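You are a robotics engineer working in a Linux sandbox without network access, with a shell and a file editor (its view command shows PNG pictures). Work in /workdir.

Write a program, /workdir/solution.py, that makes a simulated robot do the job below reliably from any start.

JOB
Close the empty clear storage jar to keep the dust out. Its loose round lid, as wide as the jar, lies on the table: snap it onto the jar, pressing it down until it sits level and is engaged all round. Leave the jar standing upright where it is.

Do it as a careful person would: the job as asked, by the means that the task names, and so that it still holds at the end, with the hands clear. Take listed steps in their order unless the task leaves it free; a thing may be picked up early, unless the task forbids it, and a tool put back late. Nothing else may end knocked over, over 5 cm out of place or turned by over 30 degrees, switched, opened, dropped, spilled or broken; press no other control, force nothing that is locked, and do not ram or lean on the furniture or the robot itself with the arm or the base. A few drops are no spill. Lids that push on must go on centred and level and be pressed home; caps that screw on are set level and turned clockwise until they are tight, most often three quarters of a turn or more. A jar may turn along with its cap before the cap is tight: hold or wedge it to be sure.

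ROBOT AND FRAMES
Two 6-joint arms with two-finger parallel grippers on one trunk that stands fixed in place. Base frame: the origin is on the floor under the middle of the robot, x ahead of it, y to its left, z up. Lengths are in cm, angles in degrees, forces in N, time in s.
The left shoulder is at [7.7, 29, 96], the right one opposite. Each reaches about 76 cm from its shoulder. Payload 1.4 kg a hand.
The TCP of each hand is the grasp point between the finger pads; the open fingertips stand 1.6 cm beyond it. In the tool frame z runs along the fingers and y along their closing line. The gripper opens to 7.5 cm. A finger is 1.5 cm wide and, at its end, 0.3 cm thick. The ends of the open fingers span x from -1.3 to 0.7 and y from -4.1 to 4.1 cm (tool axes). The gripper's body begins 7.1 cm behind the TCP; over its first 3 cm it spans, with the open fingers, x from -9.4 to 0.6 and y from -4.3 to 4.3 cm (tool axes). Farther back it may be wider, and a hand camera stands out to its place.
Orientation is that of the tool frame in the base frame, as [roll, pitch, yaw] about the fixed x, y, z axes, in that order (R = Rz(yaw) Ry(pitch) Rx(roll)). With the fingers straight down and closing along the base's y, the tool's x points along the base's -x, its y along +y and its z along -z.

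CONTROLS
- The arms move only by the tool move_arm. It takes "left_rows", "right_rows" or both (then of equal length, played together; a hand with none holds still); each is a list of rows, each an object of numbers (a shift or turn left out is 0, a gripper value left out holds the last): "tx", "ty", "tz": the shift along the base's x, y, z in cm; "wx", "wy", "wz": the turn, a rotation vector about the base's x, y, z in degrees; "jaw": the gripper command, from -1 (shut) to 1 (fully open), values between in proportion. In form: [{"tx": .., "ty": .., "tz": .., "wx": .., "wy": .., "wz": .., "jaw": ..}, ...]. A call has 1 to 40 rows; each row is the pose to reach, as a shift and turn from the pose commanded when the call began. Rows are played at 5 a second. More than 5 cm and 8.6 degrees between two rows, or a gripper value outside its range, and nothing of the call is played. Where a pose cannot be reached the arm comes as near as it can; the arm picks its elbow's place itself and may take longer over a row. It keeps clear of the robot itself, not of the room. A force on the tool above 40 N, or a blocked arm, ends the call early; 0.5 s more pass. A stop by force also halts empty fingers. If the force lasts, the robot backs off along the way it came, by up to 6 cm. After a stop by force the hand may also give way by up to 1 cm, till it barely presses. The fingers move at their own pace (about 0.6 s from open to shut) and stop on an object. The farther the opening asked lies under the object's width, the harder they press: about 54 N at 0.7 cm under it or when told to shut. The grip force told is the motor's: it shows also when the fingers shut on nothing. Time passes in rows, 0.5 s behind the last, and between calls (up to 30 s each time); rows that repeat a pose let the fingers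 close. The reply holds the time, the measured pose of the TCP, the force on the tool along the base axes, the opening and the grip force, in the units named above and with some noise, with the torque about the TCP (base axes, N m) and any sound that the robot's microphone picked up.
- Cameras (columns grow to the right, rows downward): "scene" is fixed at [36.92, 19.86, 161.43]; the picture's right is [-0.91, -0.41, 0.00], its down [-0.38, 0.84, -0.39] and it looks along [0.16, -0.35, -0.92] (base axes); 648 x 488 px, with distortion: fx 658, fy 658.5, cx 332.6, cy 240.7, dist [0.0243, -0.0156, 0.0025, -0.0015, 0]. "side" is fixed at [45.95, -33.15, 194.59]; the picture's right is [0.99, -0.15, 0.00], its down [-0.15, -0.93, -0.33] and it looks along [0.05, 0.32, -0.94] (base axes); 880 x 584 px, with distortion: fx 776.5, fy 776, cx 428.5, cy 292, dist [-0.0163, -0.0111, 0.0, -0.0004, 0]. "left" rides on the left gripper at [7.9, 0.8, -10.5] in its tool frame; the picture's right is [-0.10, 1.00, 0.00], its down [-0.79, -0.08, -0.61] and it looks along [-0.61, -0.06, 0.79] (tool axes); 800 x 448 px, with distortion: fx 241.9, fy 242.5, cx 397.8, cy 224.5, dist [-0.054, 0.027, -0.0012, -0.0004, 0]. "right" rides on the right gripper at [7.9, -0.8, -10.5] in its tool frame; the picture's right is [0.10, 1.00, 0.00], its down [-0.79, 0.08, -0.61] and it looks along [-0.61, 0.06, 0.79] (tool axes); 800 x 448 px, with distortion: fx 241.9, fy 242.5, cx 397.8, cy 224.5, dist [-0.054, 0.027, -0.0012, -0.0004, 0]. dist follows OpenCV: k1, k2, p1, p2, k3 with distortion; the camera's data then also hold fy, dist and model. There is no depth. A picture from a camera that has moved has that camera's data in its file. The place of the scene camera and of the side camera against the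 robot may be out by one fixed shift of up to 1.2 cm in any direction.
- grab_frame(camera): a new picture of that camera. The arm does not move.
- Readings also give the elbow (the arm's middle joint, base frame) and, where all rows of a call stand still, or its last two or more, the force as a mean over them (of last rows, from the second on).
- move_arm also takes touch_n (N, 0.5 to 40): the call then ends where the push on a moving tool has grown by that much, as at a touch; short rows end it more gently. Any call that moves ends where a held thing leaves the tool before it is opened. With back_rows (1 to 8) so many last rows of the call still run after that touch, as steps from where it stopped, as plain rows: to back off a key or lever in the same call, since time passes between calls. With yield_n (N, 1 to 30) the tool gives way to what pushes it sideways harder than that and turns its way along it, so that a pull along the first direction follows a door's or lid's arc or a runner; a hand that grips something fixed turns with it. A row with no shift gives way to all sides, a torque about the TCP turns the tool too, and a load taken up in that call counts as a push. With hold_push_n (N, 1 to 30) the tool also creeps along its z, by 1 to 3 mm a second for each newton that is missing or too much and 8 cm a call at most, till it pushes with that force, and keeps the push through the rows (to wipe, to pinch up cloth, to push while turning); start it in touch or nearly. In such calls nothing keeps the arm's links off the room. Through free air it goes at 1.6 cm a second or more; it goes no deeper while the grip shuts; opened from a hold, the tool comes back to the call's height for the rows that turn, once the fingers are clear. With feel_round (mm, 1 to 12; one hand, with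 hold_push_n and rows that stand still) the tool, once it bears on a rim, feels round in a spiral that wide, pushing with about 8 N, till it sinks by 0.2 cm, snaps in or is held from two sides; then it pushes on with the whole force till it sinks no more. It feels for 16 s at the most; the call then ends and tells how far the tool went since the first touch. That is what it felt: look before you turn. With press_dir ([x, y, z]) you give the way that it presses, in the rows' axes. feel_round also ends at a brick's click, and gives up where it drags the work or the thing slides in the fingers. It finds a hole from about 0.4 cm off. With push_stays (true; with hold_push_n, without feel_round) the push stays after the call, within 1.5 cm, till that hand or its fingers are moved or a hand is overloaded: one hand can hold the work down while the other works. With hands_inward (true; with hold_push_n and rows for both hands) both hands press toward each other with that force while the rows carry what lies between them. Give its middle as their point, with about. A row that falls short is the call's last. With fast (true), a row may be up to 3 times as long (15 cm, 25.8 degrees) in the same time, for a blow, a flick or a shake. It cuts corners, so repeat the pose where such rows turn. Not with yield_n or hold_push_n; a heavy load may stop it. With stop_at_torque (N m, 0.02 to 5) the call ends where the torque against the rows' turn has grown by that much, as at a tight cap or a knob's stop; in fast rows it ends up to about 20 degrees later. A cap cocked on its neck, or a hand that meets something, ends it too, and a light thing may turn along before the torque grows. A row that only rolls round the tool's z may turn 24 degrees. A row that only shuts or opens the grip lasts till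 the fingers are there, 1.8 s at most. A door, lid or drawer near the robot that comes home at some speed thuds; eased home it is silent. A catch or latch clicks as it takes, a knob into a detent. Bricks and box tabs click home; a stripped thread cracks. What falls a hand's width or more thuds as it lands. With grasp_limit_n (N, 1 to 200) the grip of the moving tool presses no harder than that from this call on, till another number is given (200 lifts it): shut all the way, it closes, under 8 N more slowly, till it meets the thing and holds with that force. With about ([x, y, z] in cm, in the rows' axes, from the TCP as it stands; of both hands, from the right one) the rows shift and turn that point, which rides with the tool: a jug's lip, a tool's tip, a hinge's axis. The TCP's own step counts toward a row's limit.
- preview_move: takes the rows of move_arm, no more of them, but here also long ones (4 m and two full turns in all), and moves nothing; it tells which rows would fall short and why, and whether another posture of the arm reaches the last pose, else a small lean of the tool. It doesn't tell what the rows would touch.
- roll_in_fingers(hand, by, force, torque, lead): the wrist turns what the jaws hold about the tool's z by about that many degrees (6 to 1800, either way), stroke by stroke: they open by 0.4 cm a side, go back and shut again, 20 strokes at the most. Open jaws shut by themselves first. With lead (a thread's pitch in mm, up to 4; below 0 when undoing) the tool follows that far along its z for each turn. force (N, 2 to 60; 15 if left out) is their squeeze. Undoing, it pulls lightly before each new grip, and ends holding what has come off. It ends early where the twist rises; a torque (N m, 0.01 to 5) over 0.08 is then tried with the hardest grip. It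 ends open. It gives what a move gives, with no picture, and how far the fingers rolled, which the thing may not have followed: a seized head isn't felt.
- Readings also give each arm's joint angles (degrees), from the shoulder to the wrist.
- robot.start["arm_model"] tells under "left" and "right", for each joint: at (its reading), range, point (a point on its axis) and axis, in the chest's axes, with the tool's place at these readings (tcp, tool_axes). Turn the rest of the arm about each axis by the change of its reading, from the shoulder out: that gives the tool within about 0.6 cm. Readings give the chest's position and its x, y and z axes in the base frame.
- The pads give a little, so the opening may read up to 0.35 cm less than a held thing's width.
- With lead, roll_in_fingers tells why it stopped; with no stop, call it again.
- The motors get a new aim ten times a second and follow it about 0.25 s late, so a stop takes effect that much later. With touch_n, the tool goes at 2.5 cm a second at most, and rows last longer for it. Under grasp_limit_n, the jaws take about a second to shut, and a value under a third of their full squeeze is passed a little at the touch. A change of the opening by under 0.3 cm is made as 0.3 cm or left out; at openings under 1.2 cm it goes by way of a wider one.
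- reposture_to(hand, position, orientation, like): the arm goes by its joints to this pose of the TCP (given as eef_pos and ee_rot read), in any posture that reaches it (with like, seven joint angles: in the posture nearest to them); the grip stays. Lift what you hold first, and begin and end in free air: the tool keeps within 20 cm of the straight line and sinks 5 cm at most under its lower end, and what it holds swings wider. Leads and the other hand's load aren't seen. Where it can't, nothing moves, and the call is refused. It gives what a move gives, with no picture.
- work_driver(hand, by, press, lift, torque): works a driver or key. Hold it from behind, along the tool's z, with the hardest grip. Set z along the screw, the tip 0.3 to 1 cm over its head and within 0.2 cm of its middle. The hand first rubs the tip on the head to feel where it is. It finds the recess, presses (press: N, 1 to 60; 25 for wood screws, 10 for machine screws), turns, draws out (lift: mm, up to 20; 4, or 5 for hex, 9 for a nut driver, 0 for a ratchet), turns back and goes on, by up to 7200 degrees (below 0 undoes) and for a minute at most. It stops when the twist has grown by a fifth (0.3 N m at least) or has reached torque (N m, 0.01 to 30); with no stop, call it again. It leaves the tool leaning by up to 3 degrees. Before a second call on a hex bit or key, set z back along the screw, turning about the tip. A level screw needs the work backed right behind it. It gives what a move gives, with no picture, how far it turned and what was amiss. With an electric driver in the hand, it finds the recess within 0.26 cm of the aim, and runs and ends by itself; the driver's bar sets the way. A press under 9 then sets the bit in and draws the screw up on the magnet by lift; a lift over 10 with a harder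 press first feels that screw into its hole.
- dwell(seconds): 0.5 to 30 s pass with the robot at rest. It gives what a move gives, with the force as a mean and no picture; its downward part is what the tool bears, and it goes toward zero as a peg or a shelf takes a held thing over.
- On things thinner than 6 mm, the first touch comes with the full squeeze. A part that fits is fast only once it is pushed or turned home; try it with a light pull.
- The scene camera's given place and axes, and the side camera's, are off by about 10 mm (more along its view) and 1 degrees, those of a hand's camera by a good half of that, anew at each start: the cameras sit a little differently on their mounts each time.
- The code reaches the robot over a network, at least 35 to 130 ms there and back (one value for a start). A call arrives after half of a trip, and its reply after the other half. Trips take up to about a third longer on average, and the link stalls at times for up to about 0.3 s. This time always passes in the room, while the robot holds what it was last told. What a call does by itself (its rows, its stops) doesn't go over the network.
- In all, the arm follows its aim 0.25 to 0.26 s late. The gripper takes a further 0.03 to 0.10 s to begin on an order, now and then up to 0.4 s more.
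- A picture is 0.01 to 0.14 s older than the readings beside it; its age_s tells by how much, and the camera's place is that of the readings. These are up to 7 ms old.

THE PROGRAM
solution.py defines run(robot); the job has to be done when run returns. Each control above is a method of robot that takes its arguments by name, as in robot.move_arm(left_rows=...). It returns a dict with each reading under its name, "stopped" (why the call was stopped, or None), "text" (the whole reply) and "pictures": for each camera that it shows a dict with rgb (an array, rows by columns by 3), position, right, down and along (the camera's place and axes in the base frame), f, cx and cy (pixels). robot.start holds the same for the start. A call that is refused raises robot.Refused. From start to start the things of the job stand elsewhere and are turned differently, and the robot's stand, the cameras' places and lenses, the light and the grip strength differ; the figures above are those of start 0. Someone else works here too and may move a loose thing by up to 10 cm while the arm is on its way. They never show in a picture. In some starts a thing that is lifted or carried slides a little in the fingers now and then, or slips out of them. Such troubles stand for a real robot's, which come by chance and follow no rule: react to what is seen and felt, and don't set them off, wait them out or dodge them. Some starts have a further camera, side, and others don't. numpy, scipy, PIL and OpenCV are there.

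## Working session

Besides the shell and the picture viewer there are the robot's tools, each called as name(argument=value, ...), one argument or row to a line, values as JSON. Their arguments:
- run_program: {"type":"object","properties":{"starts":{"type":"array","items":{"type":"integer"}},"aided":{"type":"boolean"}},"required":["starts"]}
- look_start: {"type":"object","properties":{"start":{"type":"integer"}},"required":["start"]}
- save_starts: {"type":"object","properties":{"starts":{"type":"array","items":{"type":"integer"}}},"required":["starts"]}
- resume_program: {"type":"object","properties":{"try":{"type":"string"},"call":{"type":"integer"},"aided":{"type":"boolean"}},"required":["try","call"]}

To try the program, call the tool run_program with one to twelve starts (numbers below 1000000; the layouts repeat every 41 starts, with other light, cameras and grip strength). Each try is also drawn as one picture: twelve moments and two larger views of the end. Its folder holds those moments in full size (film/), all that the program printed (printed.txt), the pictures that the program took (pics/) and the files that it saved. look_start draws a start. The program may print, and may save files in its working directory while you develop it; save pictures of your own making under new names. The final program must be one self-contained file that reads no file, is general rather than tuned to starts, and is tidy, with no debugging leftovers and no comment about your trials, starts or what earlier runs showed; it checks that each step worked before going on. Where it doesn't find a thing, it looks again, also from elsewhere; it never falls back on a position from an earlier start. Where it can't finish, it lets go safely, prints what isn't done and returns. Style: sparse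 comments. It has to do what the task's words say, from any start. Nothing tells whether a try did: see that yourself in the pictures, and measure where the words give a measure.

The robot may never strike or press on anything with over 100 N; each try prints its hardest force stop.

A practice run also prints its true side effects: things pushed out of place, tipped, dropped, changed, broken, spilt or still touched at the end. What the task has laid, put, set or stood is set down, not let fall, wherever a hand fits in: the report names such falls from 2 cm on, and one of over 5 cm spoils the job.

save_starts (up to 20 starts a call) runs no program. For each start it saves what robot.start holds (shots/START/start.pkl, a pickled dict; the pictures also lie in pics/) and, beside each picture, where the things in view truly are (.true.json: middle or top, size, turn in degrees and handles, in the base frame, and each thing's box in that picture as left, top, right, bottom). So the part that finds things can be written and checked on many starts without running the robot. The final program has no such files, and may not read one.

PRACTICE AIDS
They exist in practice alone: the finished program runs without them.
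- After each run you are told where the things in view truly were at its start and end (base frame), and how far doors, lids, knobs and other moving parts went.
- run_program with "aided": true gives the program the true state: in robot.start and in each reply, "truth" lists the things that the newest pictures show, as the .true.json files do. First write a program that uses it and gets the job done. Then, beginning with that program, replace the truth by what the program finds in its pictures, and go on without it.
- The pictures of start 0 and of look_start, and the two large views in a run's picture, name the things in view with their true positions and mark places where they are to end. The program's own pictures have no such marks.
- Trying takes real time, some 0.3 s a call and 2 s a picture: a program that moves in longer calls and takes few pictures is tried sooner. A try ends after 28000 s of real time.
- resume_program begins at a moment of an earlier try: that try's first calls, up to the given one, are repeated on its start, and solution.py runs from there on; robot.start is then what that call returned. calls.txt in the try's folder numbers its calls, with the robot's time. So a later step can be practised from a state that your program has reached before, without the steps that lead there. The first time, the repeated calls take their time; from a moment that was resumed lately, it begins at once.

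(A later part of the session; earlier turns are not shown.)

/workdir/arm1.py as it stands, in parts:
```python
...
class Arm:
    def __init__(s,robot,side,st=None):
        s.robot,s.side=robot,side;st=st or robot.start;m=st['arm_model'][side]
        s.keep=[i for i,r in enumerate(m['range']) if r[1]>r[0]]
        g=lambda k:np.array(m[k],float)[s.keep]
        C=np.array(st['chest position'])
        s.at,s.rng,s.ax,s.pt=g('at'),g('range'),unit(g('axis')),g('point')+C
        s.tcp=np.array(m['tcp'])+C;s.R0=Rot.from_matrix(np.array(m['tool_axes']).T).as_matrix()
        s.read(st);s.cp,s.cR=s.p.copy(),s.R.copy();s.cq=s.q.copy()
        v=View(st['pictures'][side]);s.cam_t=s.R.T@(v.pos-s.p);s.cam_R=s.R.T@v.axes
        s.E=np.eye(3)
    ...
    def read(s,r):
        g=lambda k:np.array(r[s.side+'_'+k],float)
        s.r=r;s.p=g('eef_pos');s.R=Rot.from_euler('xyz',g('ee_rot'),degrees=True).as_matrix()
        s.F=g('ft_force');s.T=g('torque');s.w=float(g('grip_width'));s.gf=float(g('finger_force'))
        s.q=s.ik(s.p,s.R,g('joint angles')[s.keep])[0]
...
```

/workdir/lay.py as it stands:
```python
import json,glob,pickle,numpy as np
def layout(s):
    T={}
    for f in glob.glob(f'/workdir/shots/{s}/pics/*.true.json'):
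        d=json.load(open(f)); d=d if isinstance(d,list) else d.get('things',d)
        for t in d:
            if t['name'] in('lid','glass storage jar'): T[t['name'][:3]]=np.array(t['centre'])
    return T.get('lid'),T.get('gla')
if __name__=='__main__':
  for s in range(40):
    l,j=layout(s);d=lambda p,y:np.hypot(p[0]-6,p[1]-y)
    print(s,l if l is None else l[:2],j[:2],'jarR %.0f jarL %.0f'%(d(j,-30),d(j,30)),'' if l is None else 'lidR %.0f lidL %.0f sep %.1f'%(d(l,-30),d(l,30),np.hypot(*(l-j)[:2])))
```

View /workdir/m.png

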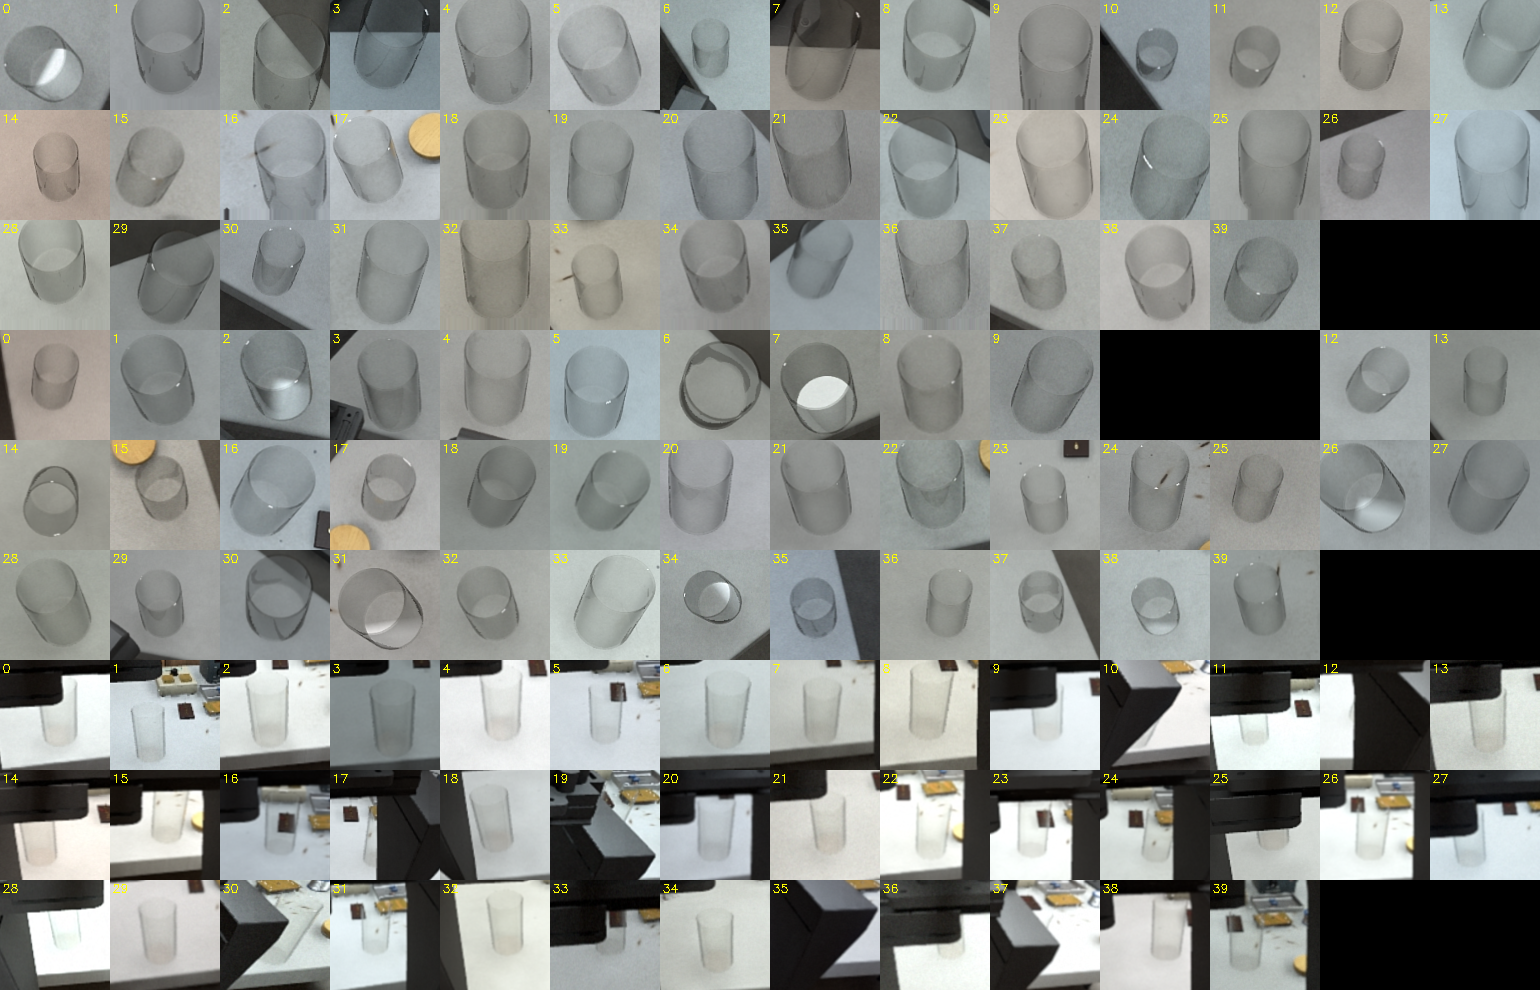

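```bash
cd /workdir; cat > part1.py <<'E'
"""Snap the loose lid onto the storage jar. Lengths in cm, angles in degrees."""
import cv2
import numpy as np
from scipy.ndimage import gaussian_filter1d, map_coordinates
from scipy.optimize import least_squares
from scipy.spatial.transform import Rotation as Rot

TABLE = 74.0
RADIUS = 3.5
JAR_HEIGHT = 11.5
DISC, PLUG, PLUG_RADIUS = 1.03, 0.75, 3.2
UP = np.array([0.0, 0.0, 1.0])


def unit(v):
    return v / np.linalg.norm(v, axis=-1, keepdims=True)


def turn(vector):
    return Rot.from_rotvec(vector, degrees=True).as_matrix()


def turn_of(matrix):
    return Rot.from_matrix(matrix).as_rotvec(degrees=True)


def angle(a, b):
    return np.degrees(np.arccos(np.clip(a @ b, -1, 1)))


def apart(a, b):
    return np.linalg.norm((np.asarray(a) - b)[..., :2], axis=-1)


def basis(normal):
    first = unit(np.cross(normal, [0.31, 0.95, 0.02]))
    return np.c_[first, np.cross(normal, first), normal]


def radial(a):
    return np.stack([np.cos(a), np.sin(a), np.zeros_like(a)], -1)


def sample(image, uv):
    return map_coordinates(image, [uv[..., 1], uv[..., 0]], order=1, mode="nearest")


def peaks(profiles, offsets):
    i = np.clip(profiles.argmax(1), 1, len(offsets) - 2)
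    a, b, c = (profiles[np.arange(len(i)), i + k] for k in (-1, 0, 1))
    shift = np.clip(0.5 * (a - c) / np.minimum(a - 2 * b + c, -1e-6), -1, 1)
    return offsets[i] + shift * (offsets[1] - offsets[0]), b


class View:
    """A picture with its camera."""

    def __init__(self, picture):
        self.rgb = picture["rgb"].astype(np.float32)
        self.grey = self.rgb.mean(2)
        self.warm = self.rgb[..., 0] - self.rgb[..., 2]
        self.K = np.array([[picture["f"], 0, picture["cx"]],
                           [0, picture.get("fy", picture["f"]), picture["cy"]], [0, 0, 1.0]])
        self.dist = np.array(picture.get("dist", np.zeros(5)), float)
        self.pos = np.array(picture["position"], float)
        self.axes = Rot.from_matrix(np.c_[picture["right"], picture["down"], picture["along"]]).as_matrix()

    def project(self, points):
        q = (np.asarray(points) - self.pos) @ self.axes
        depth = np.maximum(q[..., 2], 1e-3)
        x, y = q[..., 0] / depth, q[..., 1] / depth
        k1, k2, p1, p2, k3 = self.dist
        r2 = np.minimum(x * x + y * y, 6)
        gain = 1 + r2 * (k1 + r2 * (k2 + r2 * k3))
        u = x * gain + 2 * p1 * x * y + p2 * (r2 + 2 * x * x)
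        v = y * gain + p1 * (r2 + 2 * y * y) + 2 * p2 * x * y
        return np.stack([self.K[0, 0] * u + self.K[0, 2], self.K[1, 1] * v + self.K[1, 2]], -1)

    def rays(self, uv):
        uv = np.array(uv, float).reshape(-1, 1, 2)
        flat = cv2.undistortPointsIter(uv, self.K, self.dist, None, None, (3, 30, 1e-9)).reshape(-1, 2)
        return unit(np.c_[flat, np.ones(len(flat))]) @ self.axes.T

    def inside(self, uv, border=3):
        size = np.array(self.grey.shape[::-1])
        return ((uv >= border) & (uv <= size - 1 - border)).all(-1)

    def edges(self, points, tangents, outward):
        """Pixels of outline points and the outline's normals there."""
        uv = self.project(points)
        along = unit(self.project(points + 0.01 * tangents) - uv + 1e-9)
        normal = np.stack([along[..., 1], -along[..., 0]], -1)
        side = ((self.project(points + 0.01 * outward) - uv) * normal).sum(-1, keepdims=True)
        return uv, normal * np.sign(side)


def lid_outline(eye):
    """Visible edges in the lid's own frame: points, tangents, outward ways, and which lie within the wood."""
    bevel = 0.06
    ring = radial(np.linspace(0, 2 * np.pi, 120, endpoint=False))
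    tangent = np.cross(UP, ring)
    parts = []
    for height, sign in ((-bevel, 1), (bevel - DISC, -1)):
        points = ring * (RADIUS - bevel) + UP * height
        out = unit(np.cross(tangent, eye - points))
        out *= np.sign(out[:, 2:] * sign)
        seen = (out * ring).sum(1) > 0
        parts.append(((points + bevel * out)[seen], tangent[seen], out[seen], np.zeros(seen.sum(), bool)))
    if eye[2] > 1.5:
        seen = ring @ eye > RADIUS + 0.15 * np.linalg.norm(eye)
        points = ring[seen] * (RADIUS - 0.02) - 0.02 * UP
        parts.append((points, tangent[seen], 0 * points - UP, np.ones(seen.sum(), bool)))
    spread = np.arccos(min(1, RADIUS / np.hypot(*eye[:2])))
    heights = np.linspace(0.2 - DISC, -0.2, 5)[:, None]
    for out in radial(np.arctan2(eye[1], eye[0]) + np.array([-spread, spread])):
        parts.append((out * RADIUS + UP * heights, UP + 0 * heights, out + 0 * heights, np.zeros(5, bool)))
    return [np.concatenate(part) for part in zip(*parts)]


def fit_lid(view, top, normal, widths=(8, 5, 3, 2.5, 2), tilt_spread=10.0):
    """Middle of the lid's top face, its normal, and the share of its outline that was found."""
    expected, share = normal, 0.0
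    for width in widths:
        B = basis(normal)
        points, tangents, outward, inner = lid_outline((view.pos - top) @ B)
        uv, across = view.edges(top + points @ B.T, tangents @ B.T, outward @ B.T)
        offsets = np.arange(-width - 3, width + 3.01, 0.25)
        line = uv[:, None] + offsets[:, None] * across[:, None]
        profiles = np.where(inner[:, None], sample(view.grey, line), sample(view.warm, line))
        shift, strength = peaks(-4 * gaussian_filter1d(profiles, 2.5, order=1)[:, 12:-12], offsets[12:-12])
        ok = (strength > 3) & (np.abs(shift) < width - 0.2) & view.inside(uv)
        if ok.sum() < 20:
            return top, normal, 0.0
        found = (uv + shift[:, None] * across)[ok]

        def errors(x):
            moved = Rot.from_rotvec(B[:, :2] @ x[3:]).as_matrix() @ B
            off = ((view.project(top + x[:3] + points[ok] @ moved.T) - found) * across[ok]).sum(1)
            return np.r_[off, (moved[:, 2] - expected) / np.radians(tilt_spread)]

        x = least_squares(errors, np.zeros(5), loss="cauchy", f_scale=max(0.4, width / 5), max_nfev=30).x
        share = (np.abs(errors(x)[:-3]) < 0.8).sum() / len(points)
        top, normal = top + x[:3], Rot.from_rotvec(B[:, :2] @ x[3:]).apply(normal)
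    return top, normal, share


def jar_outline(eye, feet, count=14):
    """Edges of upright jars at these feet: points, tangents and the ways to their brighter sides.
    In equal parts: the two sides, the far rim, the near rim, the bottom."""
    to_eye = eye - feet
    facing = np.arctan2(to_eye[:, 1], to_eye[:, 0])[:, None]
    spread = np.arccos(np.minimum(0.99, RADIUS / np.hypot(to_eye[:, 0], to_eye[:, 1])))[:, None]
    t = np.linspace(-1, 1, count)
    one = np.ones(count)
    angles = np.hstack([facing - spread * one, facing + spread * one, facing + np.pi + 0.9 * (np.pi - spread) * t,
                        facing + 0.8 * spread * t, facing + 0.8 * spread * t])
    wall = JAR_HEIGHT * (0.52 + 0.45 * t)
    heights = np.r_[wall, wall, JAR_HEIGHT * one, JAR_HEIGHT * one, 0.15 * one]
    radii = RADIUS - np.repeat([0, 0, 0.05, 0.1, 0.15], count)
    part = np.repeat(np.arange(5), count)[:, None]
    out = radial(angles)
    points = feet[:, None] + out * radii[:, None] + UP * heights[:, None]
    return points, np.where(part < 2, UP, np.cross(UP, out)), np.where(part == 3, -out, out)


def jar_scores(view, feet, blur):
    """How well the picture's gradients follow each jar's outline, per part (0 to 1)."""
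    image = cv2.GaussianBlur(np.log(view.grey + 12), (0, 0), blur)
    gx, gy = (cv2.Sobel(image, cv2.CV_32F, *d, ksize=1) / 2 for d in ((1, 0), (0, 1)))
    uv, across = view.edges(*jar_outline(view.pos, feet))
    at = (uv + 0.5 * blur * across).astype(np.float32)
    gx, gy = (cv2.remap(g, at, None, cv2.INTER_LINEAR) for g in (gx, gy))
    along = gx * across[..., 0] + gy * across[..., 1]
    sideways = gx * across[..., 1] - gy * across[..., 0]
    agree = along / np.sqrt(along ** 2 + 9 * sideways ** 2 + (0.005 / blur) ** 2)
    agree = np.where(np.abs(along) * blur < 0.09, agree, 0.3 * agree)
    return (agree * view.inside(uv)).reshape(len(feet), 5, -1).mean(2)


def grid(middle, half, step):
    x, y = (np.arange(-h, h + step / 2, step) for h in np.broadcast_to(half, 2))
    return middle + np.stack(np.meshgrid(x, y, [0.0], indexing="ij"), -1).reshape(-1, 3)


def search_jar(view, middle, half):
    """Best place for the jar's foot within half of middle, and its score."""
    weights = np.array([0.28, 0.28, 0.16, 0.1, 0.18])
    pixel = np.linalg.norm(middle + 6 * UP - view.pos) / view.K[0, 0]
    feet = grid(middle, half, 0.4)
    feet = feet[view.inside(view.project(feet + 6 * UP))]
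    if not len(feet):
        return middle, 0.0
    scores = jar_scores(view, feet, max(1.0, 0.25 / pixel)) @ weights
    best = []
    for _ in range(6):
        foot = feet[scores.argmax()]
        scores[apart(feet, foot) < 1.5] = -1
        near = grid(foot, 0.5, 0.1)
        fine = jar_scores(view, near, max(1.0, 0.12 / pixel)) @ weights
        best.append((near[fine.argmax()], fine.max()))
    best.sort(key=lambda b: -b[1])
    return best
E
cat > t8.py <<'E'
import pickle,time
from part1 import *
from lay import layout
for s in range(40):
    st=pickle.load(open(f'shots/{s}/start.pkl','rb'));j=layout(s)[1];o=f'{s:2d} '
    for cam in('scene','side','left','right'):
        if cam not in st['pictures']: o+=' '*29;continue
        v=View(st['pictures'][cam]);t=time.time();b=search_jar(v,np.array([66,8,TABLE]),(22,32))
        e=[apart(x[0],j) for x in b];other=max([x[1] for x in b if apart(x[0],b[0][0])>4] or [0])
        o+=f'| {cam[:2]} e={e[0]:4.1f} s={b[0][1]:.2f} 2nd={other:.2f} '
    print(o,'%.1f'%(time.time()-t))
E
python3 t8.py
```

```text
 0 | sc e= 1.8 s=0.73 2nd=0.45 | si e= 1.1 s=0.88 2nd=0.81 | le e= 1.0 s=0.60 2nd=0.46 | ri e=15.5 s=0.45 2nd=0.40  0.5
 1 | sc e= 1.6 s=0.64 2nd=0.48 | si e= 0.5 s=0.85 2nd=0.63 | le e= 7.0 s=0.67 2nd=0.42 | ri e=21.0 s=0.45 2nd=0.43  0.6
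 2 | sc e= 2.2 s=0.59 2nd=0.52 | si e= 1.0 s=0.67 2nd=0.54 | le e= 1.2 s=0.82 2nd=0.48 | ri e=37.5 s=0.47 2nd=0.42  0.7
 3 | sc e= 1.9 s=0.60 2nd=0.53 | si e= 0.7 s=0.88 2nd=0.50 | le e= 1.9 s=0.83 2nd=0.46 | ri e=24.0 s=0.41 2nd=0.38  1.0
 4 | sc e= 0.2 s=0.74 2nd=0.44 | si e= 1.1 s=0.89 2nd=0.60 | le e= 2.9 s=0.74 2nd=0.47 | ri e=28.8 s=0.44 2nd=0.38  0.9
 5 | sc e= 0.4 s=0.75 2nd=0.48 | si e= 1.7 s=0.79 2nd=0.71 | le e= 0.3 s=0.67 2nd=0.40 | ri e=19.6 s=0.42 2nd=0.38  0.5
 6 | sc e= 1.5 s=0.87 2nd=0.68 | si e= 0.7 s=0.70 2nd=0.63 | le e= 1.8 s=0.85 2nd=0.49 | ri e= 0.6 s=0.47 2nd=0.42  0.5
 7 | sc e= 0.7 s=0.54 2nd=0.50 | si e= 1.2 s=0.55 2nd=0.44 | le e= 1.3 s=0.81 2nd=0.46 | ri e= 7.8 s=0.45 2nd=0.45  0.5
 8 | sc e= 0.8 s=0.65 2nd=0.57 | si e= 0.3 s=0.86 2nd=0.34 | le e= 2.7 s=0.65 2nd=0.52 | ri e=13.2 s=0.45 2nd=0.39  0.5
 9 | sc e= 1.3 s=0.56 2nd=0.50 | si e=30.7 s=0.82 2nd=0.69 | le e=19.9 s=0.61 2nd=0.53 | ri e= 9.7 s=0.46 2nd=0.40  0.5
10 | sc e= 0.0 s=0.68 2nd=0.67                              | le e=12.0 s=0.43 2nd=0.37 | ri e=31.1 s=0.43 2nd=0.41  0.5
11 | sc e= 2.0 s=0.83 2nd=0.79                              | le e= 3.1 s=0.56 2nd=0.44 | ri e=28.8 s=0.46 2nd=0.42  0.6
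12 | sc e= 1.2 s=0.84 2nd=0.52 | si e= 0.6 s=0.87 2nd=0.59 | le e=16.5 s=0.42 2nd=0.42 | ri e=50.0 s=0.42 2nd=0.39  0.5
13 | sc e= 2.5 s=0.78 2nd=0.58 | si e= 0.5 s=0.85 2nd=0.65 | le e= 1.1 s=0.62 2nd=0.37 | ri e=22.5 s=0.44 2nd=0.41  0.5
14 | sc e= 0.5 s=0.82 2nd=0.49 | si e=31.1 s=0.75 2nd=0.72 | le e= 3.9 s=0.56 2nd=0.42 | ri e=28.1 s=0.46 2nd=0.42  0.7
15 | sc e= 2.2 s=0.85 2nd=0.68 | si e= 0.8 s=0.80 2nd=0.60 | le e= 4.9 s=0.58 2nd=0.43 | ri e= 6.0 s=0.45 2nd=0.40  0.6
16 | sc e= 2.1 s=0.62 2nd=0.44 | si e=21.5 s=0.82 2nd=0.71 | le e= 1.4 s=0.63 2nd=0.52 | ri e=28.8 s=0.42 2nd=0.38  0.6
17 | sc e= 2.0 s=0.83 2nd=0.45 | si e= 0.9 s=0.84 2nd=0.67 | le e=25.3 s=0.44 2nd=0.41 | ri e=21.1 s=0.41 2nd=0.36  0.5
18 | sc e= 0.5 s=0.78 2nd=0.41 | si e= 0.9 s=0.83 2nd=0.78 | le e= 1.6 s=0.89 2nd=0.49 | ri e=47.9 s=0.41 2nd=0.39  0.5
19 | sc e= 1.3 s=0.86 2nd=0.62 | si e= 0.6 s=0.82 2nd=0.63 | le e=30.0 s=0.32 2nd=0.32 | ri e=45.8 s=0.48 2nd=0.35  0.6
20 | sc e= 1.3 s=0.70 2nd=0.45 | si e= 2.2 s=0.78 2nd=0.49 | le e= 0.9 s=0.59 2nd=0.47 | ri e=34.4 s=0.40 2nd=0.39  0.7
21 | sc e= 1.8 s=0.70 2nd=0.39 | si e= 1.1 s=0.82 2nd=0.39 | le e= 0.8 s=0.76 2nd=0.47 | ri e=40.8 s=0.42 2nd=0.39  0.6
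22 | sc e= 0.9 s=0.69 2nd=0.59 | si e= 1.5 s=0.80 2nd=0.44 | le e= 1.5 s=0.68 2nd=0.48 | ri e=16.6 s=0.51 2nd=0.47  0.6
23 | sc e= 1.3 s=0.80 2nd=0.56 | si e= 1.0 s=0.86 2nd=0.46 | le e= 3.1 s=0.63 2nd=0.52 | ri e=24.8 s=0.39 2nd=0.39  0.5
24 | sc e= 1.6 s=0.69 2nd=0.50 | si e= 0.9 s=0.82 2nd=0.49 | le e=12.4 s=0.41 2nd=0.41 | ri e= 2.5 s=0.70 2nd=0.40  0.5
25 | sc e= 0.8 s=0.71 2nd=0.48 | si e= 1.5 s=0.80 2nd=0.74 | le e= 2.4 s=0.54 2nd=0.49 | ri e=28.8 s=0.42 2nd=0.40  0.5
26 | sc e= 2.4 s=0.83 2nd=0.62 | si e= 1.1 s=0.59 2nd=0.47 | le e= 4.5 s=0.58 2nd=0.47 | ri e= 1.5 s=0.53 2nd=0.46  0.6
27 | sc e= 0.9 s=0.70 2nd=0.56 | si e=26.2 s=0.82 2nd=0.76 | le e= 6.2 s=0.51 2nd=0.42 | ri e=23.5 s=0.46 2nd=0.43  0.5
28 | sc e= 1.7 s=0.63 2nd=0.42 | si e= 0.2 s=0.85 2nd=0.56 | le e= 5.4 s=0.54 2nd=0.44 | ri e=24.3 s=0.46 2nd=0.44  0.5
29 | sc e= 1.0 s=0.57 2nd=0.44 | si e= 0.5 s=0.86 2nd=0.58 | le e= 1.4 s=0.89 2nd=0.44 | ri e=43.4 s=0.37 2nd=0.36  0.5
30 | sc e= 2.1 s=0.86 2nd=0.37 | si e= 0.8 s=0.74 2nd=0.73 | le e= 2.7 s=0.44 2nd=0.35 | ri e=36.4 s=0.41 2nd=0.40  0.6
31 | sc e= 0.5 s=0.79 2nd=0.42 | si e= 0.7 s=0.65 2nd=0.58 | le e=22.1 s=0.51 2nd=0.49 | ri e= 2.5 s=0.66 2nd=0.46  0.6
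32 | sc e= 1.4 s=0.76 2nd=0.49 | si e= 0.5 s=0.85 2nd=0.71 | le e= 4.2 s=0.83 2nd=0.54 | ri e=44.5 s=0.40 2nd=0.39  0.5
33 | sc e= 1.6 s=0.83 2nd=0.50 | si e= 0.7 s=0.83 2nd=0.75 | le e= 1.1 s=0.37 2nd=0.35 | ri e=30.8 s=0.47 2nd=0.46  0.5
34 | sc e= 1.2 s=0.81 2nd=0.49 | si e= 0.8 s=0.71 2nd=0.60 | le e= 2.2 s=0.82 2nd=0.45 | ri e=43.7 s=0.42 2nd=0.39  0.7
35 | sc e= 2.5 s=0.75 2nd=0.69 | si e= 1.6 s=0.80 2nd=0.53 | le e= 6.1 s=0.40 2nd=0.34 | ri e=13.4 s=0.42 2nd=0.39  0.5
36 | sc e= 1.4 s=0.72 2nd=0.40 | si e= 2.3 s=0.87 2nd=0.57 | le e= 3.6 s=0.51 2nd=0.42 | ri e=26.9 s=0.45 2nd=0.41  0.5
37 | sc e= 0.9 s=0.85 2nd=0.54 | si e= 0.8 s=0.83 2nd=0.58 | le e=20.0 s=0.35 2nd=0.33 | ri e=41.6 s=0.42 2nd=0.40  0.5
38 | sc e= 0.7 s=0.81 2nd=0.49 | si e= 0.7 s=0.73 2nd=0.66 | le e= 3.7 s=0.64 2nd=0.51 | ri e=31.4 s=0.42 2nd=0.42  0.5
39 | sc e=17.5 s=0.79 2nd=0.68 | si e= 0.7 s=0.85 2nd=0.47 | le e= 4.3 s=0.49 2nd=0.46 | ri e=20.4 s=0.48 2nd=0.43  0.5
```

```bash
cd /workdir; cat > t9.py <<'E'
import pickle,time
from part1 import *
from lay import layout
ims=[]
for s,cam in((9,'side'),(14,'side'),(16,'side'),(39,'scene'),(11,'scene'),(10,'scene')):
    st=pickle.load(open(f'shots/{s}/start.pkl','rb'));v=View(st['pictures'][cam]);b=search_jar(v,np.array([66,8,TABLE]),(22,32))
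    im=st['pictures'][cam]['rgb'][...,::-1].copy()
    for k,(f,sc) in enumerate(b[:3]):
        for u in v.project(jar_outline(v.pos,f[None])[0][0]): cv2.circle(im,tuple(map(int,u)),1,[(0,0,255),(0,255,0),(255,0,0)][k],-1)
    ims.append(cv2.resize(im,(600,420),interpolation=cv2.INTER_AREA))
cv2.imwrite('m.png',np.vstack([np.hstack(ims[:3]),np.hstack(ims[3:])]))
E
python3 t9.py
```

```text
(no output)
```

View /workdir/m.png

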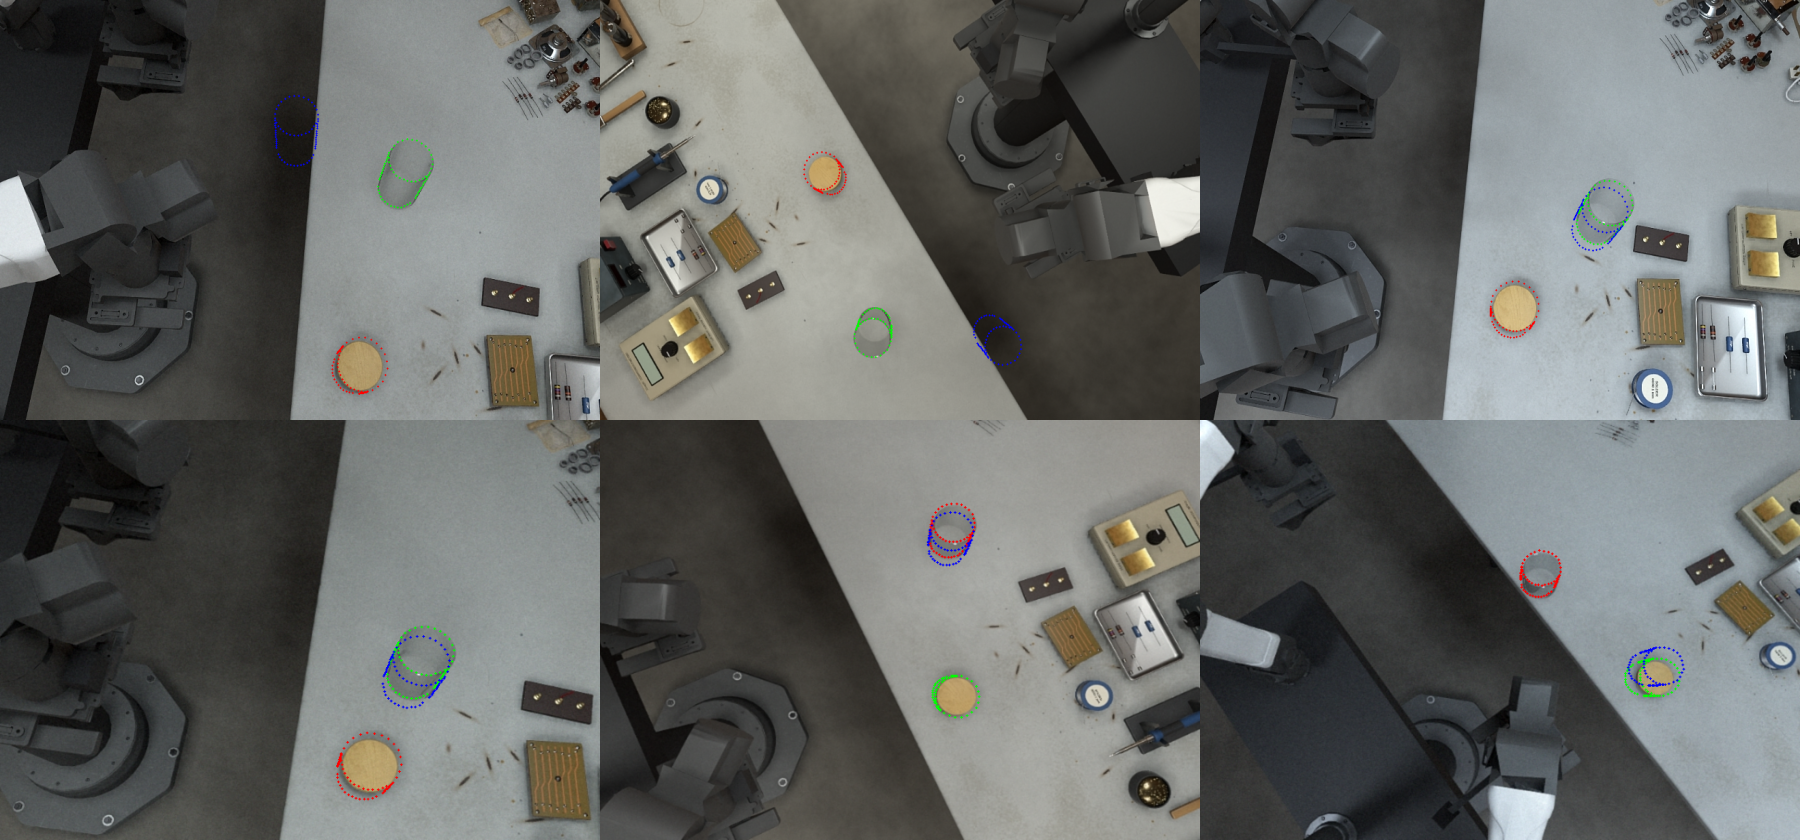

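```bash
cd /workdir; python3 - <<'E'
s=open('part1.py').read()
i=s.index('def search_jar')
s=s[:i]+'''def table_colour(view):
    uv = view.project(grid(WORKSPACE, (14, 28), 1.0))
    uv = uv[view.inside(uv)].astype(int)
    colours = view.rgb[uv[:, 1], uv[:, 0]] if len(uv) > 50 else view.rgb[::8, ::8].reshape(-1, 3)
    darkest = colours.min(1)
    low, high = np.percentile(darkest, [70, 90])
    return np.median(colours[(darkest >= low) & (darkest <= high)], 0) + 1


def bare_table(view):
    relative = cv2.GaussianBlur(view.rgb, (0, 0), 1.0) / table_colour(view)
    return ((relative.min(2) > 0.5) & (np.ptp(relative, axis=2) < 0.18)).astype(np.float32)


def search_jar(view, middle, half):
    """Best place for the jar's foot within half of middle, and its score."""
    weights = np.array([0.28, 0.28, 0.16, 0.1, 0.18])
    pixel = np.linalg.norm(middle + 6 * UP - view.pos) / view.K[0, 0]
    feet = grid(middle, half, 0.4)
    floor = view.project(feet[:, None] + 2.5 * radial(np.arange(8) * np.pi / 4))
    feet = feet[view.inside(view.project(feet + 6 * UP)) & (sample(bare_table(view), floor).mean(1) > 0.7)]
    if not len(feet):
        return middle, 0.0
    scores = jar_scores(view, feet, max(1.0, 0.25 / pixel)) @ weights
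    best = []
    for _ in range(5):
        foot = feet[scores.argmax()]
        scores[apart(feet, foot) < 1.5] = -1
        near = grid(foot, 0.5, 0.1)
        fine = jar_scores(view, near, max(1.0, 0.12 / pixel)) @ weights
        best.append((near[fine.argmax()], fine.max()))
    return max(best, key=lambda b: b[1])


def wood_blobs(view):
    relative = cv2.GaussianBlur(view.rgb, (0, 0), 1.0) / table_colour(view)
    hue, saturation, value = cv2.cvtColor(relative.astype(np.float32), cv2.COLOR_RGB2HSV).transpose(2, 0, 1)
    wood = ((hue > 26) & (hue < 64) & (saturation > 0.26) & (value > 0.4)).astype(np.uint8)
    count, labels, stats, _ = cv2.connectedComponentsWithStats(cv2.morphologyEx(wood, cv2.MORPH_OPEN, np.ones((3, 3))))
    return [np.argwhere(labels == k)[:, ::-1] for k in range(1, count) if 120 < stats[k, 4] < 40000]


def search_lid(view, middle, reach, tilt_spread=10.0):
    """The lid that is seen within reach of middle: top, normal and share of its outline."""
    best = (middle, UP, 0.0)
    for blob in wood_blobs(view):
        rays = view.rays(blob[::max(1, len(blob) // 600)])
        way = unit(rays.mean(0))
        width = np.ptp(rays @ unit(np.cross(way, UP)))
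        guess = view.pos + way * 2 * RADIUS / width + 0.5 * UP
        slack = 0.15 * np.linalg.norm(guess - view.pos) + 2
        if apart(guess, middle) < reach + slack and abs(guess[2] - middle[2]) < slack:
            span = width * view.K[0, 0]
            widths = np.maximum(span * np.array([0.09, 0.05, 0.03, 0, 0]), [4, 3, 2.5, 2.5, 2])
            fit = fit_lid(view, guess, UP, np.round(widths * 4) / 4, tilt_spread)
            if fit[2] > best[2] and apart(fit[0], middle) < reach:
                best = fit
    return best


def table_edge(view, lid):
    """x of the table's front edge: where the bare top ends on the way from the lid to the robot."""
    xs = np.arange(lid[0] - 1, lid[0] - 30, -0.25)
    points = np.stack(np.meshgrid(xs, lid[1] + np.arange(-10, 25), [TABLE], indexing="ij"), -1)[:, :, 0]
    uv = view.project(points)
    seen = view.inside(uv)
    bare = (sample(bare_table(view), uv) * seen).sum(1) / np.maximum(seen.sum(1), 1)
    return xs[np.argmax(bare < 0.35)]
'''
s=s.replace("UP = np.array([0.0, 0.0, 1.0])\n","UP = np.array([0.0, 0.0, 1.0])\nWORKSPACE = np.array([66.0, 5.0, TABLE])\n")
open('part1.py','w').write(s)
E
cat > t8.py <<'E'
import pickle,time
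from part1 import *
from lay import layout
for s in range(40):
    st=pickle.load(open(f'shots/{s}/start.pkl','rb'));l,j=layout(s);o=f'{s:2d} {l[0] if l is not None else 0:.0f}'
    for cam in('scene','side','right'):
        if cam not in st['pictures']: o+=' '*50;continue
        v=View(st['pictures'][cam]);t=time.time()
        c,n,sh=search_lid(v,WORKSPACE+[0,0,1.8],40,2 if cam!='right' else 10)
        if cam!='right':
            c=v.pos+(c-v.pos)*(v.pos[2]-75.8)/(v.pos[2]-c[2]);b=search_jar(v,WORKSPACE,(22,34))
            o+=f'|{cam[:2]} J {apart(b[0],j):4.1f} {b[1]:.2f} L {c[0]:.1f} {c[1]:5.1f} {sh:.2f} E {table_edge(v,c)-c[0]:5.1f} '
        else: o+=f'|ri L {c[0]:.1f} {c[1]:5.1f} {c[2]:.1f} {sh:.2f} {angle(n,UP):.0f}'
    print(o)
E
python3 t8.py
```

```text
 0 0|sc J  1.8 0.73 L 64.3 -13.7 0.83 E -10.5 |si J  1.1 0.88 L 63.9 -13.8 1.00 E -10.2 |ri L 65.6 -14.9 73.9 0.84 1
 1 64|sc J  1.6 0.64 L 62.4 -11.1 0.96 E -10.5 |si J  0.5 0.85 L 64.3  -9.6 0.96 E -10.2 |ri L 66.1 -10.1 74.3 0.85 4
 2 64|sc J  2.2 0.59 L 63.6  -3.1 0.93 E -10.2 |si J  1.0 0.67 L 64.7  -5.2 0.89 E -10.2 |ri L 65.5  -4.6 75.2 0.78 3
 3 64|sc J  1.9 0.60 L 62.4  -4.3 1.00 E -10.0 |si J  0.7 0.88 L 64.0  -6.2 0.89 E -10.5 |ri L 65.2  -5.9 74.7 0.97 1
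 4 59|sc J  0.2 0.75 L 58.7 -15.8 0.94 E  -1.0 |si J  1.1 0.89 L 59.6 -14.3 0.83 E -10.2 |ri L 59.9 -13.9 75.6 0.89 4
 5 59|sc J  0.4 0.75 L 59.2  -5.0 0.91 E  -1.0 |si J  1.6 0.81 L 57.4  -5.0 1.00 E -10.2 |ri L 60.8  -3.0 75.6 0.92 3
 6 64|sc J  1.5 0.87 L 63.5 -13.7 1.00 E -10.2 |si J  0.7 0.70 L 64.0 -15.2 0.92 E -10.2 |ri L 67.3 -14.0 74.5 0.78 3
 7 64|sc J  1.6 0.51 L 63.5 -10.8 0.89 E -27.0 |si J  1.2 0.55 L 63.5  -9.7 0.82 E -10.5 |ri L 65.5  -8.9 78.5 0.83 5
 8 64|sc J  0.8 0.65 L 63.3 -11.2 0.96 E  -1.0 |si J  0.3 0.86 L 63.7  -9.3 0.51 E -10.2 |ri L 64.9  -9.1 76.8 0.82 4
 9 64|sc J  1.3 0.56 L 64.4 -13.4 0.92 E -19.2 |si J  0.5 0.69 L 64.0 -15.8 1.00 E -10.2 |ri L 65.1 -16.4 75.6 0.80 2
10 59|sc J  0.0 0.68 L 59.6  -9.9 1.00 E -10.2                                                   |ri L 58.5 -10.1 73.4 0.95 2
11 64|sc J  2.0 0.82 L 61.8  -9.9 1.00 E -10.2                                                   |ri L 66.2  -8.4 77.3 0.82 5
12 0|sc J  1.2 0.84 L 68.8 -11.4 0.88 E  -1.0 |si J  0.6 0.87 L 69.6  -9.8 0.99 E -10.5 |ri L 70.3  -6.4 74.4 0.80 1
13 69|sc J  2.5 0.78 L 68.6  -8.4 1.00 E -10.2 |si J  0.5 0.85 L 69.2  -9.5 1.00 E -10.2 |ri L 69.4  -8.4 75.6 0.93 2
14 64|sc J  0.5 0.82 L 64.5  -8.6 0.77 E -10.5 |si J  0.6 0.72 L 64.4 -10.3 1.00 E -10.2 |ri L 64.1 -13.4 72.3 0.86 2
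15 69|sc J  2.2 0.85 L 66.6 -15.1 1.00 E -10.2 |si J  0.8 0.80 L 69.1 -15.7 0.94 E -10.2 |ri L 70.0 -14.7 72.4 0.83 1
16 59|sc J  1.7 0.60 L 58.3  -3.0 0.96 E  -1.0 |si J  0.6 0.71 L 58.1  -5.1 1.00 E -10.2 |ri L 60.8  -2.0 76.5 0.94 5
17 69|sc J  2.0 0.83 L 70.6 -14.0 0.89 E -10.8 |si J  0.9 0.84 L 68.7 -14.2 1.00 E -10.2 |ri L 69.8 -13.9 74.3 0.85 0
18 64|sc J  0.5 0.78 L 63.7  -5.6 0.85 E  -1.0 |si J  0.9 0.83 L 64.4  -4.5 1.00 E -10.2 |ri L 63.9  -5.7 73.5 0.82 2
19 64|sc J  1.3 0.86 L 65.5  -5.5 0.94 E -16.2 |si J  0.6 0.82 L 64.9  -5.4 0.96 E -10.5 |ri L 64.8  -6.5 74.7 0.84 1
20 69|sc J  1.3 0.69 L 68.6  -9.2 0.92 E  -1.0 |si J  2.2 0.78 L 68.8  -8.2 0.91 E -10.5 |ri L 69.9 -10.6 72.9 0.82 1
21 59|sc J  1.8 0.69 L 60.1 -17.7 0.89 E  -1.0 |si J  1.1 0.82 L 61.1 -14.9 0.16 E -11.8 |ri L 59.7 -15.4 74.9 0.83 2
22 64|sc J  0.9 0.69 L 65.1 -10.5 0.98 E -10.2 |si J  1.5 0.80 L 65.5 -10.1 0.89 E -10.2 |ri L 64.3  -9.3 73.2 0.91 2
23 64|sc J  1.3 0.80 L 63.4 -13.8 0.93 E  -1.0 |si J  1.0 0.86 L 63.0 -15.2 0.90 E -10.5 |ri L 67.1 -11.9 75.2 0.72 5
24 59|sc J  1.6 0.67 L 60.3 -14.4 0.95 E -10.2 |si J  0.9 0.82 L 59.8 -15.3 0.84 E -10.5 |ri L 61.4 -15.8 74.9 0.91 3
25 0|sc J  0.8 0.71 L 68.8  -8.9 0.94 E -19.0 |si J  1.5 0.80 L 67.4  -9.4 1.00 E -10.2 |ri L 87.9 -11.4 60.5 0.75 23
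26 0|sc J  2.4 0.83 L 68.5  -7.5 0.99 E -10.0 |si J  0.7 0.60 L 70.5  -5.5 0.85 E -10.5 |ri L 71.1  -3.4 74.3 0.85 3
27 69|sc J  0.9 0.70 L 69.0  -8.3 0.96 E -26.5 |si J  0.7 0.76 L 69.0  -9.6 1.00 E -10.2 |ri L 70.7  -5.6 75.3 0.88 3
28 0|sc J  1.7 0.63 L 67.6 -12.5 0.86 E  -1.0 |si J  0.2 0.85 L 69.4 -10.1 0.87 E -10.2 |ri L 73.7 -11.2 73.2 0.64 7
29 64|sc J  1.4 0.54 L 64.8  -9.6 0.66 E -10.0 |si J  0.5 0.86 L 63.8  -9.3 0.89 E -10.2 |ri L 63.2 -11.7 73.7 0.85 2
30 59|sc J  2.1 0.86 L 66.0   5.0 0.00 E -15.5 |si J  0.8 0.73 L 58.5  -5.1 1.00 E -10.2 |ri L 60.2  -2.9 77.1 0.89 5
31 0|sc J  0.5 0.79 L 69.3 -14.6 1.00 E -10.2 |si J  0.7 0.65 L 69.2 -14.3 0.89 E -10.2 |ri L 71.2 -14.6 73.0 0.84 2
32 59|sc J  1.4 0.76 L 57.7  -5.4 0.89 E  -1.0 |si J  0.5 0.85 L 58.7  -4.4 1.00 E -10.2 |ri L 61.1  -6.8 74.6 0.82 3
33 64|sc J  1.6 0.83 L 65.4  -9.5 0.78 E  -1.0 |si J  0.7 0.83 L 64.8 -10.0 1.00 E -10.0 |ri L 65.0 -10.6 73.2 0.81 0
34 64|sc J  1.2 0.81 L 63.4 -10.8 0.85 E  -1.0 |si J  0.8 0.71 L 64.8 -10.9 1.00 E -10.5 |ri L 64.8  -8.4 76.1 0.84 6
35 0|sc J  2.7 0.71 L 61.9  -8.5 1.00 E -10.0 |si J  1.6 0.80 L 66.0  -9.7 0.94 E -10.2 |ri L 66.2 -11.3 73.0 0.92 0
36 64|sc J  1.4 0.72 L 62.5  -6.4 0.94 E  -1.0 |si J  2.3 0.87 L 65.6  -6.7 1.00 E -10.5 |ri L 64.9  -5.5 78.0 0.87 4
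37 0|sc J  0.9 0.85 L 63.8  -9.9 0.94 E -10.5 |si J  0.8 0.83 L 64.2 -10.5 0.90 E -10.5 |ri L 64.7 -11.2 72.8 0.80 1
38 0|sc J  0.7 0.81 L 68.4  -9.4 0.91 E -13.8 |si J  0.8 0.74 L 68.7 -10.2 1.00 E -10.2 |ri L 70.4  -9.1 74.8 0.91 3
39 64|sc J  1.4 0.68 L 63.0 -11.6 1.00 E -10.5 |si J  0.7 0.85 L 64.8  -9.7 0.88 E -10.5 |ri L 63.7 -10.6 74.0 0.80 1
```

```bash
cd /workdir; cat > t10.py <<'E'
import pickle,time
from part1 import *
np.set_printoptions(precision=2,suppress=True,linewidth=200)
log=pickle.load(open('runs/006_start22/log.pkl','rb'))
k=0
for i,e in enumerate(log):
    if e[0]!='pic' or e[1]!='right' or i<15: continue
    d=e[3];T=d['R']@d['E'];v=View(e[2]);v.pos,v.axes=d['p']+T@d['cam_t'],T@d['cam_R']
    t={x['name'][:3]:np.array(x['centre']) for x in d['truth']}
    top,n,sh=search_lid(v,d['p'],4)
    top,n,sh=fit_lid(v,d['p']+T@[0,0,.9]+[0,0,.55],UP,widths=(10,8,5,3,2.5,2))
    foot=top-0.89*n+t['gla']-t['lid']-[0,0,5.75]
    f2,sc=search_jar(v,foot,2)
    print(i,'lid',top,angle(n,UP).round(1),sh.round(2),'foot by truth',foot,'search',f2,round(sc,2))
    P,Tn,O=[a[0] for a in jar_outline(v.pos,foot[None],40)];uv,N=v.edges(P,Tn,O)
    offs=np.arange(-9,6.1,1.)
    prof=sample(v.grey,uv[:,None]+offs[:,None]*N[:,None]).reshape(5,40,-1);ins=v.inside(uv).reshape(5,40)
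    if k<2:
      for part,sl in((0,slice(15,24)),(0,slice(28,36)),(1,slice(15,24)),(1,slice(28,36)),(2,slice(0,10)),(3,slice(10,30))):
        print('  ',part,prof[part][sl][ins[part][sl]].mean(0).round().astype(int))
    k+=1
    if k>3: break
E
python3 t10.py
```

```text
19 lid [60.69 -0.09 88.21] 0.8 0.84 foot by truth [ 96.6  -17.58  68.87] search [ 95.1  -16.68  68.87] 0.19
   0 [99 98 97 97 98 99 97 96 97 97 97 95 94 95 94 95]
   0 [54 53 51 52 54 58 62 60 62 63 64 66 66 60 58 56]
   1 [110 114 124 138 152 159 161 161 161 162 162 162 162 164 164 162]
   1 [138 140 142 144 146 148 151 153 154 155 156 156 157 157 158 159]
   2 [126 102  73  83 109 124 134 138 138 129 109  87  69  57  50  45]
   3 [49 48 48 48 49 50 51 51 51 50 46 43 46 52 55 57]
23 lid [60.65 -0.07 87.57] 0.5 0.89 foot by truth [ 96.55 -17.56  68.83] search [ 95.65 -16.76  68.83] 0.13
   0 [91 90 90 90 91 90 90 90 91 92 90 89 88 88 89 87]
   0 [53 55 53 49 53 58 60 59 59 64 67 65 63 63 59 56]
   1 [111 122 133 145 153 157 157 157 158 159 158 160 159 158 158 156]
   1 [130 131 133 136 138 140 141 142 143 144 144 144 145 146 147 147]
   2 [113  82  67  88 109 123 128 134 128 108  82  61  49  42  39  39]
   3 [45 44 44 45 46 47 47 48 49 46 42 43 47 51 54 52]
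26 lid [60.58 -0.18 86.88] 0.4 0.9 foot by truth [ 96.58 -17.67  68.74] search [ 97.68 -20.17  68.74] 0.16
29 lid [60.75 -0.04 86.71] 0.9 0.9 foot by truth [ 96.56 -17.64  68.77] search [ 97.36 -17.14  68.77] 0.17
```

```bash
cd /workdir; sed -i "s/t={x\['name'\]\[:3\]:np.array(x\['centre'\]) for x in d\['truth'\]}/t={{'glass storage jar':'gla'}.get(x['name'],x['name']):np.array(x['centre']) for x in d['truth']}/" t10.py; python3 t10.py
```

```text
19 lid [60.69 -0.09 88.21] 0.8 0.84 foot by truth [60.7  -0.08 73.87] search [60.9   0.22 73.87] 0.55
   0 [126 123 119 115 112 114 122 133 133 131 143 159 161 160 160 159]
   0 [128 119 115 114 112 114 123 130 130 133 145 154 155 154 154 154]
   1 [126 120 114 106  99  96  97 112 127 132 132 148 160 162 161 161]
   1 [142 137 130 122 115 107 107 117 126 130 137 153 162 162 161 160]
   2 [112 112 112 112 112 111 112 111 104  98  98  99 100 101 102 101]
   3 [156 157 157 157 157 157 157 157 158 159 158 159 163 165 165 165]
23 lid [60.65 -0.07 87.57] 0.5 0.89 foot by truth [60.65 -0.06 73.83] search [60.75  0.04 73.83] 0.52
   0 [118 116 111 107 105 108 117 126 126 123 136 150 151 150 149 149]
   0 [119 112 108 106 104 108 118 122 123 127 138 145 145 144 144 144]
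   1 [119 113 105  99  93  89  93 108 120 122 127 143 150 150 150 150]
   1 [133 129 122 115 106  99 103 114 120 122 132 147 152 152 152 151]
   2 [104 104 103 102 101 100 101  99  96  93  90  92  97  99 101 100]
   3 [147 147 148 148 148 148 148 148 148 149 150 150 148 150 155 157]
26 lid [60.58 -0.18 86.88] 0.4 0.9 foot by truth [60.68 -0.17 73.74] search [61.58  0.43 73.74] 0.45
29 lid [60.75 -0.04 86.71] 0.9 0.9 foot by truth [60.66 -0.14 73.87] search [60.96 -0.14 73.87] 0.53
```

```bash
cd /workdir; cat > t11.py <<'E'
import pickle,numpy as np
np.set_printoptions(precision=2,suppress=True,linewidth=200)
st=pickle.load(open('shots/22/start.pkl','rb'))
m=st['arm_model']['right']
for k,v in m.items(): print(k,np.array(v) if not isinstance(v,str) else v)
print([k for k in st.keys()])
P=np.array([[pickle.load(open(f'shots/{s}/start.pkl','rb'))[k+'_eef_pos'] for k in('left','right')] for s in range(0,40,2)])
print(P.min(0),P.max(0))
E
python3 t11.py; head -12 runs/006_start22/calls.txt | cut -c1-200
```

```text
at [27.62  9.8   0.   97.09 72.91 89.58 27.63]
range [[-148.  173.]
 [ -88.  118.]
 [   0.    0.]
 [   2.  175.]
 [ -88.   88.]
 [   2.  178.]
 [-118.  118.]]
point [[  6.   -30.    -4.09]
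 [  7.77 -29.07   0.  ]
 [  7.77 -29.07   0.  ]
 [ 11.75 -26.99  26.01]
 [ 34.07 -15.31  24.63]
 [ 37.59 -13.47  17.25]
 [ 34.09 -15.27  13.7 ]]
axis [[ 0.    0.    1.  ]
 [-0.46  0.89  0.  ]
 [ 0.    0.    0.  ]
 [-0.46  0.89  0.  ]
 [-0.46  0.89  0.  ]
 [-0.89 -0.46 -0.  ]
 [-0.    0.01 -1.  ]]
slides [False False False False False False False]
tcp [ 29.69 -15.16   0.61]
tool_axes [[-1.    0.    0.  ]
 [ 0.    1.    0.01]
 [-0.    0.01 -1.  ]]
['stopped', 'text', 'clock', 'left_eef_pos', 'left_ee_rot', 'left_ft_force', 'left_torque', 'left_grip_width', 'left_finger_force', 'left_joint angles', 'left_elbow', 'right_eef_pos', 'right_ee_rot', 'right_ft_force', 'right_torque', 'right_grip_width', 'right_finger_force', 'right_joint angles', 'right_elbow', 'chest position', 'chest axes', 'pictures', 'arm_model']
[[ 23.06   8.99  96.42]
 [ 25.35 -17.87  96.61]] [[ 34.97  49.54 102.73]
 [ 32.26  -2.63 102.98]]
1 3.3 s move_arm
2 3.4 s grab_frame
3 3.6 s grab_frame
4 5.8 s move_arm
5 5.9 s grab_frame
6 7.5 s move_arm
7 7.6 s grab_frame
8 9.5 s move_arm
9 10.8 s move_arm
10 12.0 s move_arm
11 13.7 s move_arm
12 16.3 s move_arm
```

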